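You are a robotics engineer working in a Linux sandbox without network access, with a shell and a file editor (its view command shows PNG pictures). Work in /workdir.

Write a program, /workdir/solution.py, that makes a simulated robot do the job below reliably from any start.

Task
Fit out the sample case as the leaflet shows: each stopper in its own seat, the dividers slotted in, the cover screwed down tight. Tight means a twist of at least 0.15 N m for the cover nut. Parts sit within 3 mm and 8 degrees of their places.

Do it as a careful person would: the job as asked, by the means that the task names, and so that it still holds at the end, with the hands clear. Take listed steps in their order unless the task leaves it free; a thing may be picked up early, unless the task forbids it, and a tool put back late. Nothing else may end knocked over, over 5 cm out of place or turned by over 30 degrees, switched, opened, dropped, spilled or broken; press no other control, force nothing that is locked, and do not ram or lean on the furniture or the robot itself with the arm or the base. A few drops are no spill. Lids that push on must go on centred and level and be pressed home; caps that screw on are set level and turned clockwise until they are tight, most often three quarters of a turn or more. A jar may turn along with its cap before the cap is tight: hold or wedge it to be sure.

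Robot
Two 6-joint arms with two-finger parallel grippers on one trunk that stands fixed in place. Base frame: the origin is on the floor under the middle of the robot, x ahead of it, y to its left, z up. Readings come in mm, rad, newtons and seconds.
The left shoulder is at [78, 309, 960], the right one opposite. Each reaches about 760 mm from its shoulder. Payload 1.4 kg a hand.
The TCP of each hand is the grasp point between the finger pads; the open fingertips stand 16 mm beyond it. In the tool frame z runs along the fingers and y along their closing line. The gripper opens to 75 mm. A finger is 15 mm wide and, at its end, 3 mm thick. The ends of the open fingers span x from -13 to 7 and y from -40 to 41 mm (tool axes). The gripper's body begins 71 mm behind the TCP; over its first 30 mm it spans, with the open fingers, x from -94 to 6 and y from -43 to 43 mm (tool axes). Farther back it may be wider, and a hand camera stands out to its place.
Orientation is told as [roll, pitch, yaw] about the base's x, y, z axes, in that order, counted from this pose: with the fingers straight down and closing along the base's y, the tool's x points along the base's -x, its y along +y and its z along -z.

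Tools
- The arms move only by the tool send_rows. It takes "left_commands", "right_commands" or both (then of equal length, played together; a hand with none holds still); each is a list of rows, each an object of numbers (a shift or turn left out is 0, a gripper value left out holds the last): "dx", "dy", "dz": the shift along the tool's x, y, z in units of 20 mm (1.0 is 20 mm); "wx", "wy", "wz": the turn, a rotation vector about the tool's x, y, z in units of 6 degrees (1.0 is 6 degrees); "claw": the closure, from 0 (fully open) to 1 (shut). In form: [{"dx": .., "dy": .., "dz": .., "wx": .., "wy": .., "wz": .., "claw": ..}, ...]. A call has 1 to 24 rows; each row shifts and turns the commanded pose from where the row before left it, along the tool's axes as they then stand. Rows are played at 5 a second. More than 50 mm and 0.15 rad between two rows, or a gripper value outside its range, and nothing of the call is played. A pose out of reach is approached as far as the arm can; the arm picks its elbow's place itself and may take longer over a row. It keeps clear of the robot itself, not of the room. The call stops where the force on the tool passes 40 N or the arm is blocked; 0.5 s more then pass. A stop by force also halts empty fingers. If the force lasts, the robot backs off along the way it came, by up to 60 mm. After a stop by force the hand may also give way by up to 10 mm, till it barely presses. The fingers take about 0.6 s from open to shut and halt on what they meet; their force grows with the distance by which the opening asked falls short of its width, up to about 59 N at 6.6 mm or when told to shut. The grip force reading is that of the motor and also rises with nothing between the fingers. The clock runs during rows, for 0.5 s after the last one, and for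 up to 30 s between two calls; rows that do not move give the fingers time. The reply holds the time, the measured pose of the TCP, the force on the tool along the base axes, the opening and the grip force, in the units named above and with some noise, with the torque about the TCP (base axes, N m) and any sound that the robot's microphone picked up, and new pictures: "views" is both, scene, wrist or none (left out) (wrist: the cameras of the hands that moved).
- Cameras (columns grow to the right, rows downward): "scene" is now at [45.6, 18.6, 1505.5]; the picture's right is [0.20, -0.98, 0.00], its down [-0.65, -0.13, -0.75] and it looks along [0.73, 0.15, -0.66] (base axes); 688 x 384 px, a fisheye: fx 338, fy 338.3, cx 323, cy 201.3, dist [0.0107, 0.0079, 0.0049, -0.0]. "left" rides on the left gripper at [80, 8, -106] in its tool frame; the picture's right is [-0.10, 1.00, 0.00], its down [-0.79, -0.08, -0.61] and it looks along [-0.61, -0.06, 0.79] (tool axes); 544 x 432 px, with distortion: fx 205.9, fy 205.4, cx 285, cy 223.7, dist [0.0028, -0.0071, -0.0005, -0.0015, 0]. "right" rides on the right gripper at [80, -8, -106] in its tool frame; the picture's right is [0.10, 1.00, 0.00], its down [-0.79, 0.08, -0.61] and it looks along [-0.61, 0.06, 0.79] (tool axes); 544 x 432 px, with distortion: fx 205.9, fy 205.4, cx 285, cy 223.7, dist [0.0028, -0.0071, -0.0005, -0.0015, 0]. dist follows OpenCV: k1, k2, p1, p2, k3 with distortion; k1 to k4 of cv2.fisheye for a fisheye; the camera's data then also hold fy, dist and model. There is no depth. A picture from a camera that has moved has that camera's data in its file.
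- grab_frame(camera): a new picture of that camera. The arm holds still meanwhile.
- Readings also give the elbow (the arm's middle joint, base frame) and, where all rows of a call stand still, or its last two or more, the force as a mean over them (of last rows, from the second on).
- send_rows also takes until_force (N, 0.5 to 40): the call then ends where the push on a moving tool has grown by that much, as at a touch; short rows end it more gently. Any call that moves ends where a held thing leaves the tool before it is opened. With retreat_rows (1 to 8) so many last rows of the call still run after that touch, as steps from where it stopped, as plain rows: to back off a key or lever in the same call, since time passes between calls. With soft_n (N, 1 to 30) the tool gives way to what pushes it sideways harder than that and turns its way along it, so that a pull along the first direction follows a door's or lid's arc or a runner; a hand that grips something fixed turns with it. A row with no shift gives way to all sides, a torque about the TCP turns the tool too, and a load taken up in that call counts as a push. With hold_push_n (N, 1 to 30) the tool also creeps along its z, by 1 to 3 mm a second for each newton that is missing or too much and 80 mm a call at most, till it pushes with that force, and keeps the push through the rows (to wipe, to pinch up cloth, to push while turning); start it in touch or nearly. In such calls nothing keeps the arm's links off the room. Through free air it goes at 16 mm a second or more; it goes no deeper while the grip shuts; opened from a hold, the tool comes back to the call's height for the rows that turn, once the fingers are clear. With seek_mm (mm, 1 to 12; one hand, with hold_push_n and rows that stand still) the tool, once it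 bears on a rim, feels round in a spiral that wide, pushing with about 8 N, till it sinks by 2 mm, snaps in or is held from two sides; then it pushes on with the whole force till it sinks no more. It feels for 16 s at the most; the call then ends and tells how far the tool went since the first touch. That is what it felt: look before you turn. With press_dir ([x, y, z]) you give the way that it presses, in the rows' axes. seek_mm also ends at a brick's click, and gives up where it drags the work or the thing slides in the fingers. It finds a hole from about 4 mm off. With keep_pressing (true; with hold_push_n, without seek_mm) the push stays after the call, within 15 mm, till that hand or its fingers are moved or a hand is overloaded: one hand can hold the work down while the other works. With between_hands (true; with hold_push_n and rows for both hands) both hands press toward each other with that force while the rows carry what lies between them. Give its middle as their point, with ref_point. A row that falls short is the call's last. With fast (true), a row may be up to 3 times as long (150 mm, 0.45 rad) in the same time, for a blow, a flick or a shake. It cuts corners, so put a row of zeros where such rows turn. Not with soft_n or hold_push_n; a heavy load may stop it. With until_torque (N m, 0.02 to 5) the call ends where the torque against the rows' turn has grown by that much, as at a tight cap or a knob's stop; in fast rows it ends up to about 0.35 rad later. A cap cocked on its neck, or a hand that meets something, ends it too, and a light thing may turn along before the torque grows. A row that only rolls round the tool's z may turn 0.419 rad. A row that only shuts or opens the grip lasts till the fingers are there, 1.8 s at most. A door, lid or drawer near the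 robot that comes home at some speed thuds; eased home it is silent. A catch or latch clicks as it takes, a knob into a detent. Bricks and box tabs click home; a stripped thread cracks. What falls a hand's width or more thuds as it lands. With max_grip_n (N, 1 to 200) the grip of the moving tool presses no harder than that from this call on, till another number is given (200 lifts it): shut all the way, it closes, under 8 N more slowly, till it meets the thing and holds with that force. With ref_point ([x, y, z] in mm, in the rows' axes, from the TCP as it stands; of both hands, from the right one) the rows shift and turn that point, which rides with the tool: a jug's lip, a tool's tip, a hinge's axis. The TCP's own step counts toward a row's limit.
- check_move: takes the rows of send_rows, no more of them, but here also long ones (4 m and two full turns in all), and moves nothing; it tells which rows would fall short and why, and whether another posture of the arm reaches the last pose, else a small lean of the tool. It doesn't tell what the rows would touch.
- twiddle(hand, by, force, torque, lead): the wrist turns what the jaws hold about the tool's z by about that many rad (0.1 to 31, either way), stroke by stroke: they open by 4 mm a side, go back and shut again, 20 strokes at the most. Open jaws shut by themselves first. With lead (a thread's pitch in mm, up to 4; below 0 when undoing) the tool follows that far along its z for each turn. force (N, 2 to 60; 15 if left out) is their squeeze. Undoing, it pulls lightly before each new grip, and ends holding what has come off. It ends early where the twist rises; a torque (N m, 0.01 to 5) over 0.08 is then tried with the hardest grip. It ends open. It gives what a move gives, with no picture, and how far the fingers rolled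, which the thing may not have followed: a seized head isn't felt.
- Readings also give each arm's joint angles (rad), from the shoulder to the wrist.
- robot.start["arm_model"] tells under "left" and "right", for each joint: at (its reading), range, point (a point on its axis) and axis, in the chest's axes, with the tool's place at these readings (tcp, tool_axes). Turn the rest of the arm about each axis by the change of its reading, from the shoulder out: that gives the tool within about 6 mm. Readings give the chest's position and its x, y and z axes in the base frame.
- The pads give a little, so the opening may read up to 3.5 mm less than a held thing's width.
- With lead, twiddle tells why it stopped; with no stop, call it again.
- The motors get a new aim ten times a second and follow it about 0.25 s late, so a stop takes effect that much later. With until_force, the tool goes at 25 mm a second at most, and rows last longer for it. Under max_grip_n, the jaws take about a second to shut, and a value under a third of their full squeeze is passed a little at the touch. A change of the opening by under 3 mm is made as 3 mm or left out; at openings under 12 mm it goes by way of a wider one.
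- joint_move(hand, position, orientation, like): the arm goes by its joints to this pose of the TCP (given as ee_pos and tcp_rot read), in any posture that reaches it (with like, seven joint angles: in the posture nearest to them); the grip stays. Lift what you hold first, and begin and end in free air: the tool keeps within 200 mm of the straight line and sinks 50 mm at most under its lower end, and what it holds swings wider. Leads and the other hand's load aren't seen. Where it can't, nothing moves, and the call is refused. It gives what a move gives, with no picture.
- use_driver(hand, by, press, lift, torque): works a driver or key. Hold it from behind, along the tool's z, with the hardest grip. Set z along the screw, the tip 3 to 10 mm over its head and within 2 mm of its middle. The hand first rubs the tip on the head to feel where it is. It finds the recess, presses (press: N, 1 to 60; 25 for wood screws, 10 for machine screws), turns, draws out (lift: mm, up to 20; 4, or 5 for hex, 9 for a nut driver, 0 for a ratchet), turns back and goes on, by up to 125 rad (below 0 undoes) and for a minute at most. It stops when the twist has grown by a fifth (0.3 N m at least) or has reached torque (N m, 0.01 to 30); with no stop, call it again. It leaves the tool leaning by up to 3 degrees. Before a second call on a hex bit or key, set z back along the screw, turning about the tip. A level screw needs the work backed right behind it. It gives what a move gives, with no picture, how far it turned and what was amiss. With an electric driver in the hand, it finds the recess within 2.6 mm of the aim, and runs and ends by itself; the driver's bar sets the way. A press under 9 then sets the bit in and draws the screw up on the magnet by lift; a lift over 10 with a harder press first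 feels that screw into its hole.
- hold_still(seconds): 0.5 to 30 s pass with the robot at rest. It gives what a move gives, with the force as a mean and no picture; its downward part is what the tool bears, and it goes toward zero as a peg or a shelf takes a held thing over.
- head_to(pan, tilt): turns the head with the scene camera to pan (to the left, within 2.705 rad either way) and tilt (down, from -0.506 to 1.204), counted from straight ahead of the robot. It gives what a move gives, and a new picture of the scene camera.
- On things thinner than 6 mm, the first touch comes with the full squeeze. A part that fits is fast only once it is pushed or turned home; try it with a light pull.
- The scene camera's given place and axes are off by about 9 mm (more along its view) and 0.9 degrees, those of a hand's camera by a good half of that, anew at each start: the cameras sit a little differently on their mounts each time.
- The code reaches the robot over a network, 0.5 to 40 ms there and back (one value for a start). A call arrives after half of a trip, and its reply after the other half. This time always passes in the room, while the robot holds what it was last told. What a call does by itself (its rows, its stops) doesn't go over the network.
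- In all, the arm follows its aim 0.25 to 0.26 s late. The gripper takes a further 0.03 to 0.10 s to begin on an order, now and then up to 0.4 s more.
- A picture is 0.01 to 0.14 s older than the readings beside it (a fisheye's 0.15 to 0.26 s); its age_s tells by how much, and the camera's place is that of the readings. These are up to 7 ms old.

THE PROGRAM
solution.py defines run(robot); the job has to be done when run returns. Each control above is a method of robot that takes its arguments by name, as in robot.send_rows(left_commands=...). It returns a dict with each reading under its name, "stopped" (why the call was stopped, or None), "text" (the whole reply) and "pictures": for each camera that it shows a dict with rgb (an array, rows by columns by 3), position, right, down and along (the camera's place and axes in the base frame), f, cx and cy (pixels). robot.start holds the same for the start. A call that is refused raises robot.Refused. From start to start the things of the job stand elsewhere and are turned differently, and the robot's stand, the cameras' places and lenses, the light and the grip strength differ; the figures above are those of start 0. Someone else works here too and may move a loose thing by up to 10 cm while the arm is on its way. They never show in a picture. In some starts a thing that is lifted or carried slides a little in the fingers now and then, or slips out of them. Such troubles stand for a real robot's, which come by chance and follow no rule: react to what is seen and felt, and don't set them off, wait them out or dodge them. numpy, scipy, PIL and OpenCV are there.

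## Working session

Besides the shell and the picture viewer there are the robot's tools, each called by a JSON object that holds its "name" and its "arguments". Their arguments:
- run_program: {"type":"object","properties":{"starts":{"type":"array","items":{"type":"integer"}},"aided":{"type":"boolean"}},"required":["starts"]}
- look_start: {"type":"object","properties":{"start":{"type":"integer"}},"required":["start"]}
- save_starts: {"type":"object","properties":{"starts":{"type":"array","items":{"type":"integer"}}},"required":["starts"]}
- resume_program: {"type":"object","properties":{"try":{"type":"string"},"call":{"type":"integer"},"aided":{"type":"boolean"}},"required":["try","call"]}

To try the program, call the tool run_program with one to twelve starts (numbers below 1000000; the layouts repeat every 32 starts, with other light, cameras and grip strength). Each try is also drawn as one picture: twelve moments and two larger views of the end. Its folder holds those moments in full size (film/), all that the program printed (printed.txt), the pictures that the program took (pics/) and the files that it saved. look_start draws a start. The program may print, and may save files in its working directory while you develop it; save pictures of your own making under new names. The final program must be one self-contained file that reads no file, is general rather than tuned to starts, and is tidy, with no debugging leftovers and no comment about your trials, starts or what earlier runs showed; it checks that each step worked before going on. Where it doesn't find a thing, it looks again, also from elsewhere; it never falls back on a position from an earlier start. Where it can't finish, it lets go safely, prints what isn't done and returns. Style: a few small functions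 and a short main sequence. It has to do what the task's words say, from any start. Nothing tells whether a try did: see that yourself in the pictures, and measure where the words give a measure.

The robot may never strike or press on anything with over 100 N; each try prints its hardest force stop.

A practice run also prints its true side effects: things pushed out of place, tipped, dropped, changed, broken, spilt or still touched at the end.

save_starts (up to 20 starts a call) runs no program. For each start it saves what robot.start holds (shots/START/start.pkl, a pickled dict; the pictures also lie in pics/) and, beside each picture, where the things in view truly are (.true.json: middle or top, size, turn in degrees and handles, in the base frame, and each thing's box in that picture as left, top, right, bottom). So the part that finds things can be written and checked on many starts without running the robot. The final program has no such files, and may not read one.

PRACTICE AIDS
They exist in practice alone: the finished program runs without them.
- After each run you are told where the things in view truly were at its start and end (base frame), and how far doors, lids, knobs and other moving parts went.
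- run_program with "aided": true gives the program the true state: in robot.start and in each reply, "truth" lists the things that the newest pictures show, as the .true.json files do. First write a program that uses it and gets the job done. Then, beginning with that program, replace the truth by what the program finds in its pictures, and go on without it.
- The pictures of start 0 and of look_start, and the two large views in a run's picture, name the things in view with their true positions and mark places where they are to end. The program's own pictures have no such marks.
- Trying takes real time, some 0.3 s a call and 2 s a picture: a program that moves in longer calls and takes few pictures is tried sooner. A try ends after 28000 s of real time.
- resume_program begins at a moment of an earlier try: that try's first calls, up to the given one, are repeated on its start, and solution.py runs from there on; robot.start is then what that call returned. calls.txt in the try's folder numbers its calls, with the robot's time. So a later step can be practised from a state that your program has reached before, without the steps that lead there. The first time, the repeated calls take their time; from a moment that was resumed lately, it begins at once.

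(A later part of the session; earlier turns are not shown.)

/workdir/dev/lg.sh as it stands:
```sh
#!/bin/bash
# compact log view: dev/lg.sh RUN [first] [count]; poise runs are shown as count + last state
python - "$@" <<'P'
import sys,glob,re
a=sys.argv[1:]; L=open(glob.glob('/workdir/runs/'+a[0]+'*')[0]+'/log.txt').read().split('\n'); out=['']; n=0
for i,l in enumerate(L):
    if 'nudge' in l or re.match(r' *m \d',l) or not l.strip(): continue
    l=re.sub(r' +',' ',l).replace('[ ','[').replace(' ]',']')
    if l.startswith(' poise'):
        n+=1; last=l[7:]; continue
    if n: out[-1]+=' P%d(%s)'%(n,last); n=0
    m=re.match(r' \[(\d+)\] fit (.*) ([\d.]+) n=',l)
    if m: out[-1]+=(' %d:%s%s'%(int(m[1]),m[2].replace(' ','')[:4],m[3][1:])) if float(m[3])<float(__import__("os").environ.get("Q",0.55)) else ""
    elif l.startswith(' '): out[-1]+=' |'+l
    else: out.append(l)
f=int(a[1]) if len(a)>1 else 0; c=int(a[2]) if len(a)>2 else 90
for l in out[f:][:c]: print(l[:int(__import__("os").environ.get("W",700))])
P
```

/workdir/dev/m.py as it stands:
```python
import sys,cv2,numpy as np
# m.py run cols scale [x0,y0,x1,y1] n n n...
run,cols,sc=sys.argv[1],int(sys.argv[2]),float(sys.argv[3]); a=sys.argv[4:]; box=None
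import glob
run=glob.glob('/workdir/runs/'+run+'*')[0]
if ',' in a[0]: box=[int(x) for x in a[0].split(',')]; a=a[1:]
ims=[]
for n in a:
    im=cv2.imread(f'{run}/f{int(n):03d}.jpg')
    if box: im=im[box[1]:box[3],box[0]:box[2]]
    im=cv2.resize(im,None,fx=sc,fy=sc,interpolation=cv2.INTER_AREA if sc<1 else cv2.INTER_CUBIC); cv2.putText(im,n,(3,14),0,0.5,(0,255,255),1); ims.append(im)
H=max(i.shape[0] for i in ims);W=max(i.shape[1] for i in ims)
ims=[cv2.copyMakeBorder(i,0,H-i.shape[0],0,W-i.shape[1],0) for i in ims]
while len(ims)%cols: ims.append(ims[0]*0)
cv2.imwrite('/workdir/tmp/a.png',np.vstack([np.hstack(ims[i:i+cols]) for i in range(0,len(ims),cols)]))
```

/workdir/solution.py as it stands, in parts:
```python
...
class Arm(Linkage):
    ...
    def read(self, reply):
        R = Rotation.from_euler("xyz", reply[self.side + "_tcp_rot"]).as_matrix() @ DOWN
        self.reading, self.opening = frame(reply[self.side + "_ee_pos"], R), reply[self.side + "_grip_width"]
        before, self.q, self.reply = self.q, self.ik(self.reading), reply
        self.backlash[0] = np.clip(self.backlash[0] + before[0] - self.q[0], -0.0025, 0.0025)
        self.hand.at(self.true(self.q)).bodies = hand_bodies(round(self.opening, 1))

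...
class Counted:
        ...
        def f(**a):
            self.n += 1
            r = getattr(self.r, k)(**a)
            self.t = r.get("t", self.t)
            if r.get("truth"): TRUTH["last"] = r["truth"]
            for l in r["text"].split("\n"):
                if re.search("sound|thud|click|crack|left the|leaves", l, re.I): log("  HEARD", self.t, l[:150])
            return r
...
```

```bash
cd /workdir && cat > dev/chk.py <<'E'
import ast, builtins, symtable, sys
src = open('/workdir/solution.py').read()
top = symtable.symtable(src, 's', 'exec')
defined = {s.get_name() for s in top.get_symbols() if s.is_assigned() or s.is_imported() or s.is_namespace()} | set(dir(builtins))
used = set()
def walk(t):
    for s in t.get_symbols():
        if s.is_referenced() and (s.is_global() or t is top):
            used.add(s.get_name())
            if s.get_name() not in defined: print('undefined', s.get_name(), 'in', t.get_name())
    for c in t.get_children(): walk(c)
walk(top)
print('unused:', sorted(defined - set(dir(builtins)) - used))
tree = ast.parse(src); attrs = {n.attr for n in ast.walk(tree) if isinstance(n, ast.Attribute)}
print('unused methods:', [f.name for c in tree.body if isinstance(c, ast.ClassDef) for f in c.body if isinstance(f, ast.FunctionDef) and f.name not in attrs and f.name[:2] != '__'])
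E
python dev/chk.py
```

```text
unused: ['extra', 'load', 'map_coordinates', 'os', 'renew', 'snap', 'spy', 'truth']
unused methods: []
```

{"name": "run_program", "arguments": {"starts": [1,3,6,7], "aided": true}}

```text
start 1: the program ran to its end; ended at 504 s after 422 calls; force stops 0; side effects: none; picture: runs/039_start1/film.png
truly, at the start (base frame, mm): sample case middle [584.0, -11.0, 770.0], turned -97.0 degrees; long wine cork middle [466.0, -424.0, 760.0], turned -80.0 degrees; natural wine cork middle [440.0, -273.0, 760.0], turned -80.0 degrees; fat sparkling cork middle [475.0, -474.0, 763.0], turned -80.0 degrees; dark granule cork middle [448.0, -324.0, 759.0], turned -80.0 degrees; short wine cork middle [457.0, -374.0, 759.0], turned -80.0 degrees; plastic-top stopper middle [528.0, -361.0, 764.0], turned -80.0 degrees; wood-top stopper middle [546.0, -462.0, 765.0], turned -80.0 degrees; jar bung middle [510.0, -261.0, 760.0], turned -80.0 degrees; metal-top stopper middle [519.0, -311.0, 764.0], turned -80.0 degrees; tapered flask cork middle [537.0, -412.0, 764.0], turned -80.0 degrees; long divider middle [739.0, 5.0, 766.0], turned -88.0 degrees; short divider middle [653.0, -319.0, 766.0], turned -66.0 degrees; short divider middle [686.0, -305.0, 766.0], turned -66.0 degrees; short divider middle [719.0, -290.0, 766.0], turned -66.0 degrees; short divider middle [751.0, -275.0, 766.0], turned -66.0 degrees
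truly, at the end (base frame, mm): sample case middle [436.0, -10.0, 770.0], turned -92.0 degrees; long wine cork middle [407.0, 110.0, 761.0], turned -93.0 degrees; natural wine cork middle [404.0, 50.0, 760.0], turned -92.0 degrees; fat sparkling cork middle [401.0, -10.0, 763.0], turned -93.0 degrees; dark granule cork middle [399.0, -69.0, 759.0], turned -93.0 degrees; short wine cork middle [397.0, -128.0, 759.0], turned -92.0 degrees; plastic-top stopper middle [484.0, -368.0, 764.0], turned -79.0 degrees; wood-top stopper middle [546.0, -462.0, 765.0], turned -80.0 degrees; jar bung middle [510.0, -261.0, 760.0], turned -80.0 degrees; metal-top stopper middle [519.0, -311.0, 764.0], turned -80.0 degrees; tapered flask cork middle [537.0, -411.0, 764.0], turned -80.0 degrees; long divider middle [739.0, 5.0, 766.0], turned -88.0 degrees; short divider middle [653.0, -319.0, 766.0], turned -66.0 degrees; short divider middle [686.0, -305.0, 766.0], turned -66.0 degrees; short divider middle [719.0, -290.0, 766.0], turned -66.0 degrees; short divider middle [751.0, -275.0, 766.0], turned -66.0 degrees
Trouble: the plastic-top stopper isn't where it was.
Trouble: the plastic-top stopper isn't where it was.
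Trouble: the plastic-top stopper isn't where it was.
Trouble: the plastic-top stopper isn't where it was.
Trouble: the plastic-top stopper isn't where it was.
Not done: the plastic-top stopper seated; the wood-top stopper seated; the jar bung seated; the metal-top stopper seated; the tapered flask cork seated; the long divider slotted in; the long rack turned back; a short divider slotted in; a short divider slotted in; a short divider slotted in; a short divider slotted in; the short rack turned back; the cover laid on; a nut screwed tight; a nut screwed tight; a nut screwed tight; a nut screwed tight; the case pushed back

start 3: the program ran to its end; ended at 330 s after 237 calls; force stops 0; side effects: none; picture: runs/039_start3/film.png
truly, at the start (base frame, mm): sample case middle [594.0, 18.0, 770.0], turned -89.0 degrees; long wine cork middle [464.0, -385.0, 760.0], turned -99.0 degrees; natural wine cork middle [489.0, -234.0, 760.0], turned -99.0 degrees; fat sparkling cork middle [456.0, -436.0, 763.0], turned -99.0 degrees; dark granule cork middle [481.0, -285.0, 759.0], turned -99.0 degrees; short wine cork middle [472.0, -335.0, 759.0], turned -99.0 degrees; plastic-top stopper middle [543.0, -347.0, 764.0], turned -99.0 degrees; wood-top stopper middle [527.0, -447.0, 765.0], turned -99.0 degrees; jar bung middle [560.0, -246.0, 760.0], turned -99.0 degrees; metal-top stopper middle [552.0, -296.0, 764.0], turned -99.0 degrees; tapered flask cork middle [535.0, -397.0, 764.0], turned -99.0 degrees; long divider middle [746.0, -13.0, 766.0], turned -84.0 degrees; short divider middle [659.0, -354.0, 766.0], turned -56.0 degrees; short divider middle [689.0, -333.0, 766.0], turned -56.0 degrees; short divider middle [719.0, -313.0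, 766.0], turned -56.0 degrees; short divider middle [748.0, -293.0, 766.0], turned -56.0 degrees
truly, at the end (base frame, mm): sample case middle [594.0, 18.0, 770.0], turned -89.0 degrees; long wine cork middle [464.0, -385.0, 760.0], turned -99.0 degrees; natural wine cork middle [489.0, -234.0, 760.0], turned -99.0 degrees; fat sparkling cork middle [456.0, -436.0, 763.0], turned -99.0 degrees; dark granule cork middle [481.0, -285.0, 759.0], turned -99.0 degrees; short wine cork middle [472.0, -335.0, 759.0], turned -99.0 degrees; plastic-top stopper middle [543.0, -347.0, 764.0], turned -99.0 degrees; wood-top stopper middle [527.0, -447.0, 765.0], turned -99.0 degrees; jar bung middle [560.0, -246.0, 760.0], turned -99.0 degrees; metal-top stopper middle [552.0, -296.0, 764.0], turned -99.0 degrees; tapered flask cork middle [535.0, -397.0, 764.0], turned -99.0 degrees; long divider middle [746.0, -13.0, 766.0], turned -84.0 degrees; short divider middle [659.0, -354.0, 766.0], turned -56.0 degrees; short divider middle [689.0, -333.0, 766.0], turned -56.0 degrees; short divider middle [719.0, -313.0, 766.0], turned -56.0 degrees; short divider middle [748.0, -293.0, 766.0], turned -56.0 degrees
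Trouble: the cover nut isn't where it was.
Trouble: the right arm was stopped: stopped in row 7 (right hand): the held thing left the tool; the commanded pose is now the measured one.
The cover nut has fallen out of the fingers.
Trouble: the cover nut isn't to be seen.
Trouble: the cover nut isn't to be seen.
Trouble: the cover nut isn't to be seen.
Not done: a nut set aside; the case drawn near; the long wine cork seated; the natural wine cork seated; the fat sparkling cork seated; the dark granule cork seated; the short wine cork seated; the plastic-top stopper seated; the wood-top stopper seated; the jar bung seated; the metal-top stopper seated; the tapered flask cork seated; the long divider slotted in; the long rack turned back; a short divider slotted in; a short divider slotted in; a short divider slotted in; a short divider slotted in; the short rack turned back; the cover laid on; a nut screwed tight; a nut screwed tight; a nut screwed tight; a nut screwed tight; the case pushed back

start 6: the program ran to its end; ended at 330 s after 264 calls; force stops 0; side effects: none; picture: runs/039_start6/film.png
truly, at the start (base frame, mm): sample case middle [585.0, 3.0, 770.0], turned -90.0 degrees; long wine cork middle [471.0, -421.0, 760.0], turned -91.0 degrees; natural wine cork middle [474.0, -268.0, 760.0], turned -91.0 degrees; fat sparkling cork middle [470.0, -472.0, 763.0], turned -91.0 degrees; dark granule cork middle [473.0, -319.0, 759.0], turned -91.0 degrees; short wine cork middle [472.0, -370.0, 759.0], turned -91.0 degrees; plastic-top stopper middle [544.0, -372.0, 764.0], turned -91.0 degrees; wood-top stopper middle [542.0, -474.0, 765.0], turned -91.0 degrees; jar bung middle [546.0, -270.0, 760.0], turned -91.0 degrees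; metal-top stopper middle [545.0, -321.0, 764.0], turned -91.0 degrees; tapered flask cork middle [543.0, -423.0, 764.0], turned -91.0 degrees; long divider middle [722.0, -48.0, 766.0], turned -95.0 degrees; short divider middle [628.0, -289.0, 766.0], turned -102.0 degrees; short divider middle [663.0, -296.0, 766.0], turned -102.0 degrees; short divider middle [698.0, -304.0, 766.0], turned -102.0 degrees; short divider middle [733.0, -311.0, 766.0], turned -102.0 degrees
truly, at the end (base frame, mm): sample case middle [433.0, -4.0, 770.0], turned -91.0 degrees; long wine cork middle [471.0, -421.0, 760.0], turned -91.0 degrees; natural wine cork middle [474.0, -268.0, 760.0], turned -91.0 degrees; fat sparkling cork middle [470.0, -472.0, 763.0], turned -91.0 degrees; dark granule cork middle [473.0, -319.0, 759.0], turned -91.0 degrees; short wine cork middle [472.0, -370.0, 759.0], turned -91.0 degrees; plastic-top stopper middle [544.0, -372.0, 764.0], turned -91.0 degrees; wood-top stopper middle [542.0, -474.0, 765.0], turned -91.0 degrees; jar bung middle [546.0, -270.0, 760.0], turned -91.0 degrees; metal-top stopper middle [545.0, -321.0, 764.0], turned -91.0 degrees; tapered flask cork middle [543.0, -423.0, 764.0], turned -91.0 degrees; long divider middle [722.0, -48.0, 766.0], turned -95.0 degrees; short divider middle [628.0, -289.0, 766.0], turned -102.0 degrees; short divider middle [663.0, -296.0, 766.0], turned -102.0 degrees; short divider middle [698.0, -304.0, 766.0], turned -102.0 degrees; short divider middle [733.0, -311.0, 766.0], turned -102.0 degrees
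Trouble: the long wine cork isn't where it was.
Trouble: the long wine cork isn't where it was.
Trouble: the long wine cork isn't where it was.
Trouble: the long wine cork isn't where it was.
Trouble: the long wine cork isn't where it was.
Not done: the long wine cork seated; the natural wine cork seated; the fat sparkling cork seated; the dark granule cork seated; the short wine cork seated; the plastic-top stopper seated; the wood-top stopper seated; the jar bung seated; the metal-top stopper seated; the tapered flask cork seated; the long divider slotted in; the long rack turned back; a short divider slotted in; a short divider slotted in; a short divider slotted in; a short divider slotted in; the short rack turned back; the cover laid on; a nut screwed tight; a nut screwed tight; a nut screwed tight; a nut screwed tight; the case pushed back

start 7: the program ran to its end; ended at 515 s after 417 calls; force stops 0; side effects: none; picture: runs/039_start7/film.png
truly, at the start (base frame, mm): sample case middle [566.0, 14.0, 770.0], turned -93.0 degrees; long wine cork middle [477.0, -414.0, 760.0], turned -99.0 degrees; natural wine cork middle [501.0, -263.0, 760.0], turned -99.0 degrees; fat sparkling cork middle [470.0, -465.0, 763.0], turned -99.0 degrees; dark granule cork middle [493.0, -313.0, 759.0], turned -99.0 degrees; short wine cork middle [485.0, -364.0, 759.0], turned -99.0 degrees; plastic-top stopper middle [556.0, -375.0, 764.0], turned -99.0 degrees; wood-top stopper middle [541.0, -476.0, 765.0], turned -99.0 degrees; jar bung middle [572.0, -274.0, 760.0], turned -99.0 degrees; metal-top stopper middle [564.0, -324.0, 764.0], turned -99.0 degrees; tapered flask cork middle [549.0, -425.0, 764.0], turned -99.0 degrees; long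 divider middle [723.0, 39.0, 766.0], turned -96.0 degrees; short divider middle [709.0, -335.0, 766.0], turned -72.0 degrees; short divider middle [743.0, -324.0, 766.0], turned -72.0 degrees; short divider middle [778.0, -313.0, 766.0], turned -72.0 degrees; short divider middle [812.0, -301.0, 766.0], turned -72.0 degrees
truly, at the end (base frame, mm): sample case middle [441.0, -7.0, 770.0], turned -93.0 degrees; long wine cork middle [412.0, 117.0, 761.0], turned -93.0 degrees; natural wine cork middle [409.0, 54.0, 760.0], turned -92.0 degrees; fat sparkling cork middle [405.0, -7.0, 763.0], turned -92.0 degrees; dark granule cork middle [404.0, -66.0, 759.0], turned -93.0 degrees; short wine cork middle [401.0, -124.0, 759.0], turned -93.0 degrees; plastic-top stopper middle [399.0, -340.0, 756.0], turned -99.0 degrees; wood-top stopper middle [541.0, -476.0, 765.0], turned -99.0 degrees; jar bung middle [572.0, -274.0, 760.0], turned -99.0 degrees; metal-top stopper middle [564.0, -324.0, 764.0], turned -99.0 degrees; tapered flask cork middle [549.0, -425.0, 764.0], turned -99.0 degrees; long divider middle [723.0, 39.0, 766.0], turned -96.0 degrees; short divider middle [709.0, -335.0, 766.0], turned -72.0 degrees; short divider middle [743.0, -324.0, 766.0], turned -72.0 degrees; short divider middle [778.0, -313.0, 766.0], turned -72.0 degrees; short divider middle [812.0, -301.0, 766.0], turned -72.0 degrees
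Trouble: the plastic-top stopper has slid in the fingers.
Trouble: the plastic-top stopper has slid in the fingers.
Trouble: the plastic-top stopper has slid in the fingers.
Trouble: the plastic-top stopper has slid in the fingers.
Trouble: the plastic-top stopper has slid in the fingers.
Not done: the plastic-top stopper seated; the wood-top stopper seated; the jar bung seated; the metal-top stopper seated; the tapered flask cork seated; the long divider slotted in; the long rack turned back; a short divider slotted in; a short divider slotted in; a short divider slotted in; a short divider slotted in; the short rack turned back; the cover laid on; a nut screwed tight; a nut screwed tight; a nut screwed tight; a nut screwed tight; the case pushed back
```

```bash
cd /workdir && for s in 1 6; do echo == $s; dev/lg.sh 039_start$s | grep -n "" | tail -32 | cut -c1-330 | grep -v SAVED | head -26; done
```

```text
== 1
8:STEP park_nut cover nut 179.70 call 120 real 128 | bare 44.00 [478. -552. 740.] P4(0.67 1.24 h -0.9) P3(0.19 0.76 h -0.2) | gripped 24.40 [-0.27 0.62 0.44]
9:STEP draw_case 208.50 call 144 real 152
10:edge 376.00 -226.51 202.04
11:case [442.1 -1.77 740.] -1.24 [3.3, 1.8, -0.8]
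12:case [433.32 -0.85 740.] -1.05 [3.2, 1.1, 0.7]
13:STEP put_stopper long wine cork 230.00 call 157 real 168
14:long wine cork right 16.62 [0.41 0. -0.91] 230.00 P3(0.60 0.17 h 0.4) 72:long.47 73:long.47 | gripped 24.40 [-0.51 -0.52 -0.09] P6(0.40 0.10 h 6.9) P12(0.44 0.27 h 7.7) | entered -1.77 | seated [-0. 1.09 4.58] P4(0.10 0.13 h 5.0) | entered -2.62 | seated [-0.09 1.65 3.42] | placed True 0.79 [0.42 -1.24 -0.]
15:STEP put_stopper natural wine cork 285.30 call 208 real 216
16:natural wine cork right 18.54 [0.14 0. -0.99] 285.30 P4(0.33 1.03 h -0.2) | gripped 23.50 [-1.15 0.57 0.19] P2(0.28 0.75 h 8.5) P3(0.33 0.67 h 7.2) | entered -6.70 | seated [-0.28 -1.41 0.88] | placed True 0.84 [-0.18 -1.23 -0.]
17:STEP put_stopper fat sparkling cork 318.10 call 239 real 243
18:fat sparkling cork right 19.72 [0.07 0. -1.] 318.10 P2(0.73 0.44 h -0.7) | gripped 29.40 [0.46 0.27 1.33] P2(0.54 0.38 h 6.5) P2(0.55 0.46 h 5.7) | entered -4.43 | seated [-0.9 -1.21 -0.02] | placed True 0.88 [-0.47 -1.24 -0.]
19:STEP put_stopper dark granule cork 349.20 call 267 real 268
20:dark granule cork right 19.02 [0.07 0. -1.] 349.20 P5(0.93 0.66 h 0.4) P2(0.40 0.39 h 0.1) | gripped 22.50 [0.13 0.35 -0.17] P5(0.52 0.49 h 5.5) P6(0.52 0.66 h 5.1) | entered -4.98 | seated [-0.03 -0.53 0.76] | placed True 0.86 [-0.34 -0.38 -0.]
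21:STEP put_stopper short wine cork 390.20 call 307 real 304
22:short wine cork right 19.02 [0.07 0. -1.] 390.20 P2(0.79 0.55 h 0.7) | gripped 21.60 [0.66 0.13 -0.57] P4(0.42 0.11 h 5.3) P2(0.04 0.12 h 5.2) | entered -4.67 | seated [0.32 0.17 0.36] | placed True 0.83 [0.4 0.34 -0.]
23:STEP put_stopper plastic-top stopper 419.80 call 337 real 330
24:plastic-top stopper right 20.24 [0.47 0. -0.88] 419.80 160:plas.01 161:plas.01
25:TROUBLE the plastic-top stopper isn't where it was 425.40 | [162] trouble scene | [163] trouble left 37.30 | [164] trouble right 33.80
27:plastic-top stopper right 20.24 [0.47 0. -0.88] 438.50 171:plas.24 172:plas.32 | spot plastic-top stopper [0.15 0.01 -0.08] 173:plas.33 174:plas.28 175:plas.07 176:plas.33 177:plas.11 178:plas.23
28:TROUBLE the plastic-top stopper isn't where it was 443.10 | [179] trouble scene | [180] trouble left 49.20 | [181] trouble right 33.40
30:plastic-top stopper right 20.24 [0.47 0. -0.88] 456.20 185:plas.30 186:plas.32 | spot plastic-top stopper [0.17 0. -0.09] 187:plas.32 188:plas.25 189:plas.08 190:plas.33 191:plas.06 192:plas.33
31:TROUBLE the plastic-top stopper isn't where it was 460.50 | [193] trouble scene | [194] trouble left 61.40 | [195] trouble right 33.40
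33:plastic-top stopper right 20.24 [0.47 0. -0.88] 473.80 199:plas.35 200:plas.33 | spot plastic-top stopper [0.18 0.03 -0.15] 201:plas.28 202:plas.29 203:plas.09 204:plas.32 205:plas.06 206:plas.15
34:TROUBLE the plastic-top stopper isn't where it was 478.10 | [207] trouble scene | [208] trouble left 73.40 | [209] trouble right 33.40
36:plastic-top stopper right 20.24 [0.47 0. -0.88] 491.00 214:plas.23 215:plas.25 | spot plastic-top stopper [0.14 0. -0.11] 216:plas.23 217:plas.32 218:plas.04 219:plas.22 220:plas.06 221:plas.26
37:TROUBLE the plastic-top stopper isn't where it was 495.30 | [222] trouble scene | [223] trouble left 73.40 | [224] trouble right 33.40
== 6
1:
2:STEP survey 1.50 call 2 real 1 | spot case [0.3 0.16 0.14] 3:case.28 5:case.25 | spot case [0.03 0. -0.02] | spot case [-0.01 -0.06 -0.09] 8:case.20 10:case.29 12:case.18 | spot case [0.01 -0.02 -0.06] | spot case [0.01 0.01 0.] 15:case.32 16:case.33 17:case.17 18:case.28 19:case.38 20:case.46 | spot case [0.04 0.01 0.01] | sp
3:left eyes 7 [0.14 0.08 0.11 0.06 0.05 0.04] | spot case [0.1 0.06 0.03] 32:case.22 | adjust [0.83 1.01 1.83 1.28 1.47 0.61] 1.25 [589.84 1.86 740.] -0.49 | spot case [-0.01 -0.02 -0.06] 34:case.29 36:case.15 37:case.30 38:case.17 | spot case [0.06 0.01 -0.03] | spot case [0.01 -0. -0.] 41:case.37 | spot case [0.06 0.03 0.] | s
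4:right eyes 8 [0.1 0.1 0.16 0.06 0.04 0.03] | spot case [0.29 0.16 0.14] 51:case.29 53:case.22 | spot tray [0.54 0.17 0.17] | spot short rack [0.24 0.1 0.04] | spot long rack [0.18 0.1 0.09] | spot cover [0.15 -0.1 -0.11] | spot cover nut [0.39 0.36 0.25] | spot cover nut [0.36 0.25 0.25] | spot cover nut [0.25 0.25 0.07] | spo
5:STEP park_nut cover nut 110.70 call 65 real 77 | bare 52.00 [438. 268. 740.] P2(0.56 0.95 h 0.5) | gripped 24.20 [-0.01 -0.01 -0.43]
6:STEP park_nut cover nut 130.40 call 82 real 93 | bare 50.36 [454. 336. 740.] P3(0.93 0.94 h -0.6) 73:cove.48 | gripped 24.50 [0.38 0.33 1.19]
7:STEP park_nut cover nut 155.80 call 102 real 111 | bare 51.94 [418. -548. 740.] P2(0.33 0.45 h 0.3) | gripped 24.70 [-0.49 0.31 0.17]
8:STEP park_nut cover nut 181.10 call 121 real 129 | bare 33.58 [406. -392. 740.] P5(0.54 1.00 h 1.2) | gripped 24.70 [-0.24 -0.69 -0.8]
9:STEP draw_case 208.30 call 143 real 151
10:edge 384.00 -248.08 194.43 85:case.50 86:case.50
11:case [440.63 -5.4 740.] -0.86 [4.0, 2.6, -0.7] 87:case.51 88:case.49
12:case [436.46 -4.56 740.] -1.21 [3.2, 1.4, -0.4]
13:STEP put_stopper long wine cork 229.70 call 156 real 167
14:long wine cork right 16.62 [0.41 0. -0.91] 229.70 92:long.45 93:long.44 P3(0.48 0.26 h -1.0) 95:long.35 96:long.35
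15:TROUBLE the long wine cork isn't where it was 239.30 | [097] trouble scene | [098] trouble left 37.40 | [099] trouble right 38.60
17:long wine cork right 16.62 [0.41 0. -0.91] 252.20 107:long.45 108:long.46 P4(0.67 0.19 h -0.9) 111:long.36 112:long.36
18:TROUBLE the long wine cork isn't where it was 261.20 | [113] trouble scene | [114] trouble left 49.40 | [115] trouble right 38.60
20:long wine cork right 16.62 [0.41 0. -0.91] 274.20 124:long.41 125:long.43 P3(0.69 0.38 h -0.4) 128:long.36 129:long.36
21:TROUBLE the long wine cork isn't where it was 282.20 | [130] trouble scene | [131] trouble left 61.40 | [132] trouble right 38.60
23:long wine cork right 16.62 [0.41 0. -0.91] 295.40 140:long.46 141:long.46 P3(0.58 0.44 h -0.4) 143:long.38 144:long.38
24:TROUBLE the long wine cork isn't where it was 303.30 | [145] trouble scene | [146] trouble left 73.40 | [147] trouble right 38.60
26:long wine cork right 16.62 [0.41 0. -0.91] 316.20 156:long.36 157:long.36
27:TROUBLE the long wine cork isn't where it was 321.60 | [158] trouble scene | [159] trouble left 73.40 | [160] trouble right 38.60
29:END 329.70 real 244
```

```bash
cd /workdir && for s in 3 7; do echo == $s; dev/lg.sh 039_start$s | grep -n "" | tail -26 | cut -c1-400 | grep -v SAVED| head -22; done
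```

```text
== 3
1:
2:STEP survey 1.50 call 2 real 1 | spot case [0.26 0.15 0.11] | spot case [0.07 0.05 -0.03] 2:case.16 3:case.24 4:case.26 6:case.37 7:case.39 | spot case [0.03 -0. -0.03] 8:case.18 9:case.20 10:case.20 11:case.40 12:case.09 13:case.39 | spot case [-0. -0.05 -0.08] | spot case [0.02 0.01 0.01] 15:case.32 16:case.54 17:case.23 18:case.24 19:case.53 20:case.54 | spot case [0.05 0. -0.] | spot case [0
3:left eyes 7 [0.12 0.15 0.17 0.1 0.06 0.05] | spot case [0.13 0.12 0.05] | adjust [1.11 1.1 1.83 0.9 0.61 0.48] 1.10 [588.77 25.5 740.] 1.50 | spot case [0.05 0.02 -0.03] 31:case.29 35:case.21 | spot case [0.05 0.01 -0.03] | spot case [0.04 0.03 0.03] 38:case.35 | spot case [0.05 0.04 0.] | spot case [0. 0. -0.02] 41:case.39 | spot case [0.1 0.1 0.08] 43:case.27 44:case.30 47:case.38 48:case.48 |
4:right eyes 8 [0.04 0.09 0.1 0.04 0.04 0.03] | spot case [0.26 0.14 0.12] 52:case.23 | spot tray [0.56 0.2 0.19] | spot short rack [0.21 0.03 0.03] | spot long rack [0.21 0.13 0.12] | spot cover [0.31 0. -0.01] | spot cover nut [0.36 0.33 0.23] | spot cover nut [0.33 0.23 0.19] | spot cover nut [0.23 0.19 0.15] | spot cover nut [0.19 0.15 0.07] 63:cove.53 64:cove.52 65:cove.00 66:cove.00
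5:STEP park_nut cover nut 110.80 call 65 real 75 | bare 52.00 [422. 436. 740.] P4(0.37 0.67 h 0.6) | gripped 24.70 [1.13 -0.44 2.48]
6:STEP park_nut cover nut 135.60 call 84 real 93 | bare 52.00 [486. 440. 740.] P8(0.23 0.78 h -0.5) 75:cove.50 76:cove.50 | gripped 24.30 [1.09 0.03 0.83] 77:cove.50
7:STEP park_nut cover nut 168.20 call 109 real 117 | bare 51.15 [426. -508. 740.] P3(0.30 0.21 h 0.2) | gripped 24.70 [-0.17 0.14 -0.05]
8:STEP park_nut cover nut 194.70 call 129 real 135 | bare 40.00 [406. -256. 740.] 83:cove.01 84:cove.01 | spot cover nut [-0.38 -0.42 -0.44] 85:cove.01 86:cove.01 87:cove.01 88:cove.01 89:cove.01 90:cove.01
9:TROUBLE the cover nut isn't where it was 206.10 | [091] trouble scene | [092] trouble left 37.20 | [093] trouble right 42.70
11:TROUBLE the right arm was stopped: stopped in row 7 (right hand): the held thing left the tool; the commanded pose is now the measured one 241.00 | [111] trouble scene | [112] trouble left 49.30 | [113] trouble right 0.00
13:TROUBLE the cover nut isn't to be seen 273.10 | [138] trouble scene | [139] trouble left 10.00 | [140] trouble right 9.90
15:TROUBLE the cover nut isn't to be seen 299.60 | [165] trouble scene | [166] trouble left 10.00 | [167] trouble right 9.90
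17:TROUBLE the cover nut isn't to be seen 326.10 | [190] trouble scene | [191] trouble left 10.00 | [192] trouble right 9.70
19:END 330.10 real 229
== 7
10:edge 364.00 -223.47 220.38
11:case [439.62 7.78 740.] -0.57 [3.5, 2.8, -0.4]
12:case [433.55 7.52 740.] -0.80 [3.8, 2.1, -0.3]
13:STEP put_stopper long wine cork 227.00 call 158 real 162
14:long wine cork right 16.62 [0.41 0. -0.91] 227.00 P2(0.91 0.84 h 0.6) | gripped 24.40 [0.38 -0.78 -0.48] P7(0.32 0.65 h 5.6) | entered -2.37 | seated [-1.39 1.19 1.85] 86:long.19 | placed True 0.83 [0.44 2.84 -0.]
15:STEP put_stopper natural wine cork 262.20 call 189 real 192
16:natural wine cork right 18.54 [0.14 0. -0.99] 262.20 P3(0.56 0.80 h 0.6) | gripped 23.50 [-0.7 0.35 -0.23] P9(0.22 0.47 h 8.3) | entered -3.15 | seated [-0.9 -0.52 2.06] | placed True 0.87 [-0.35 -1.51 -0.]
17:STEP put_stopper fat sparkling cork 299.80 call 223 real 224
18:fat sparkling cork right 19.72 [0.07 0. -1.] 299.80 P3(0.30 0.23 h -1.2) P3(0.63 0.17 h 0.7) | gripped 29.50 [0.04 -0.11 -1.18] P9(0.53 0.53 h 4.5) | entered -4.18 | seated [-1.47 -1.39 0.55] | placed True 0.83 [-0.89 -1.66 -0.]
19:STEP put_stopper dark granule cork 340.60 call 260 real 258
20:dark granule cork right 19.02 [0.07 0. -1.] 340.60 P4(0.27 0.55 h 0.8) | gripped 22.70 [-0.39 -0.53 -0.37] P4(0.37 0.48 h 7.0) P2(0.45 0.37 h 7.0) | entered -3.91 | seated [0.7 1.42 1.36] | placed True 0.90 [0.4 -0.95 -0.]
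21:STEP put_stopper short wine cork 372.90 call 292 real 286
22:short wine cork right 19.02 [0.07 0. -1.] 372.90 P2(0.49 0.57 h -0.6) | gripped 21.60 [0.42 -0.33 0.94] P7(0.12 0.42 h 5.5) | entered -4.84 | seated [0.7 0.65 2.66] | placed True 0.84 [0.32 0.91 -0.]
23:STEP put_stopper plastic-top stopper 404.50 call 323 real 314
24:plastic-top stopper right 19.96 [0.53 0. -0.85] 404.50 P3(0.82 0.49 h -0.2) | gripped 18.90 [0.37 -0.49 0.25] 162:plas.14 163:plas.13
25:TROUBLE the plastic-top stopper has slid in the fingers 423.70 | [165] trouble scene | [166] trouble left 37.70 | [167] trouble right 18.90
27:TROUBLE the plastic-top stopper has slid in the fingers 441.40 | [174] trouble scene | [175] trouble left 49.60 | [176] trouble right 18.90
29:TROUBLE the plastic-top stopper has slid in the fingers 459.10 | [183] trouble scene | [184] trouble left 61.60 | [185] trouble right 18.90
31:TROUBLE the plastic-top stopper has slid in the fingers 476.70 | [191] trouble scene | [192] trouble left 73.60 | [193] trouble right 18.90
33:TROUBLE the plastic-top stopper has slid in the fingers 494.00 | [199] trouble scene | [200] trouble left 73.60 | [201] trouble right 18.90
35:END 514.70 real 418
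```

```bash
cd /workdir && python dev/m.py 039_start1 3 0.55 160 162 171 172 177 179 && cp tmp/a.png tmp/b.png && python dev/m.py 039_start7 3 0.55 159 160 161 162 163 167 && cp tmp/a.png tmp/c.png;  python dev/m.py 039_start6 2 0.8 92 95 && cp tmp/a.png tmp/d.png; python dev/m.py 039_start3 3 0.55 63 83 91 109 110 111
```

```text
(no output)
```

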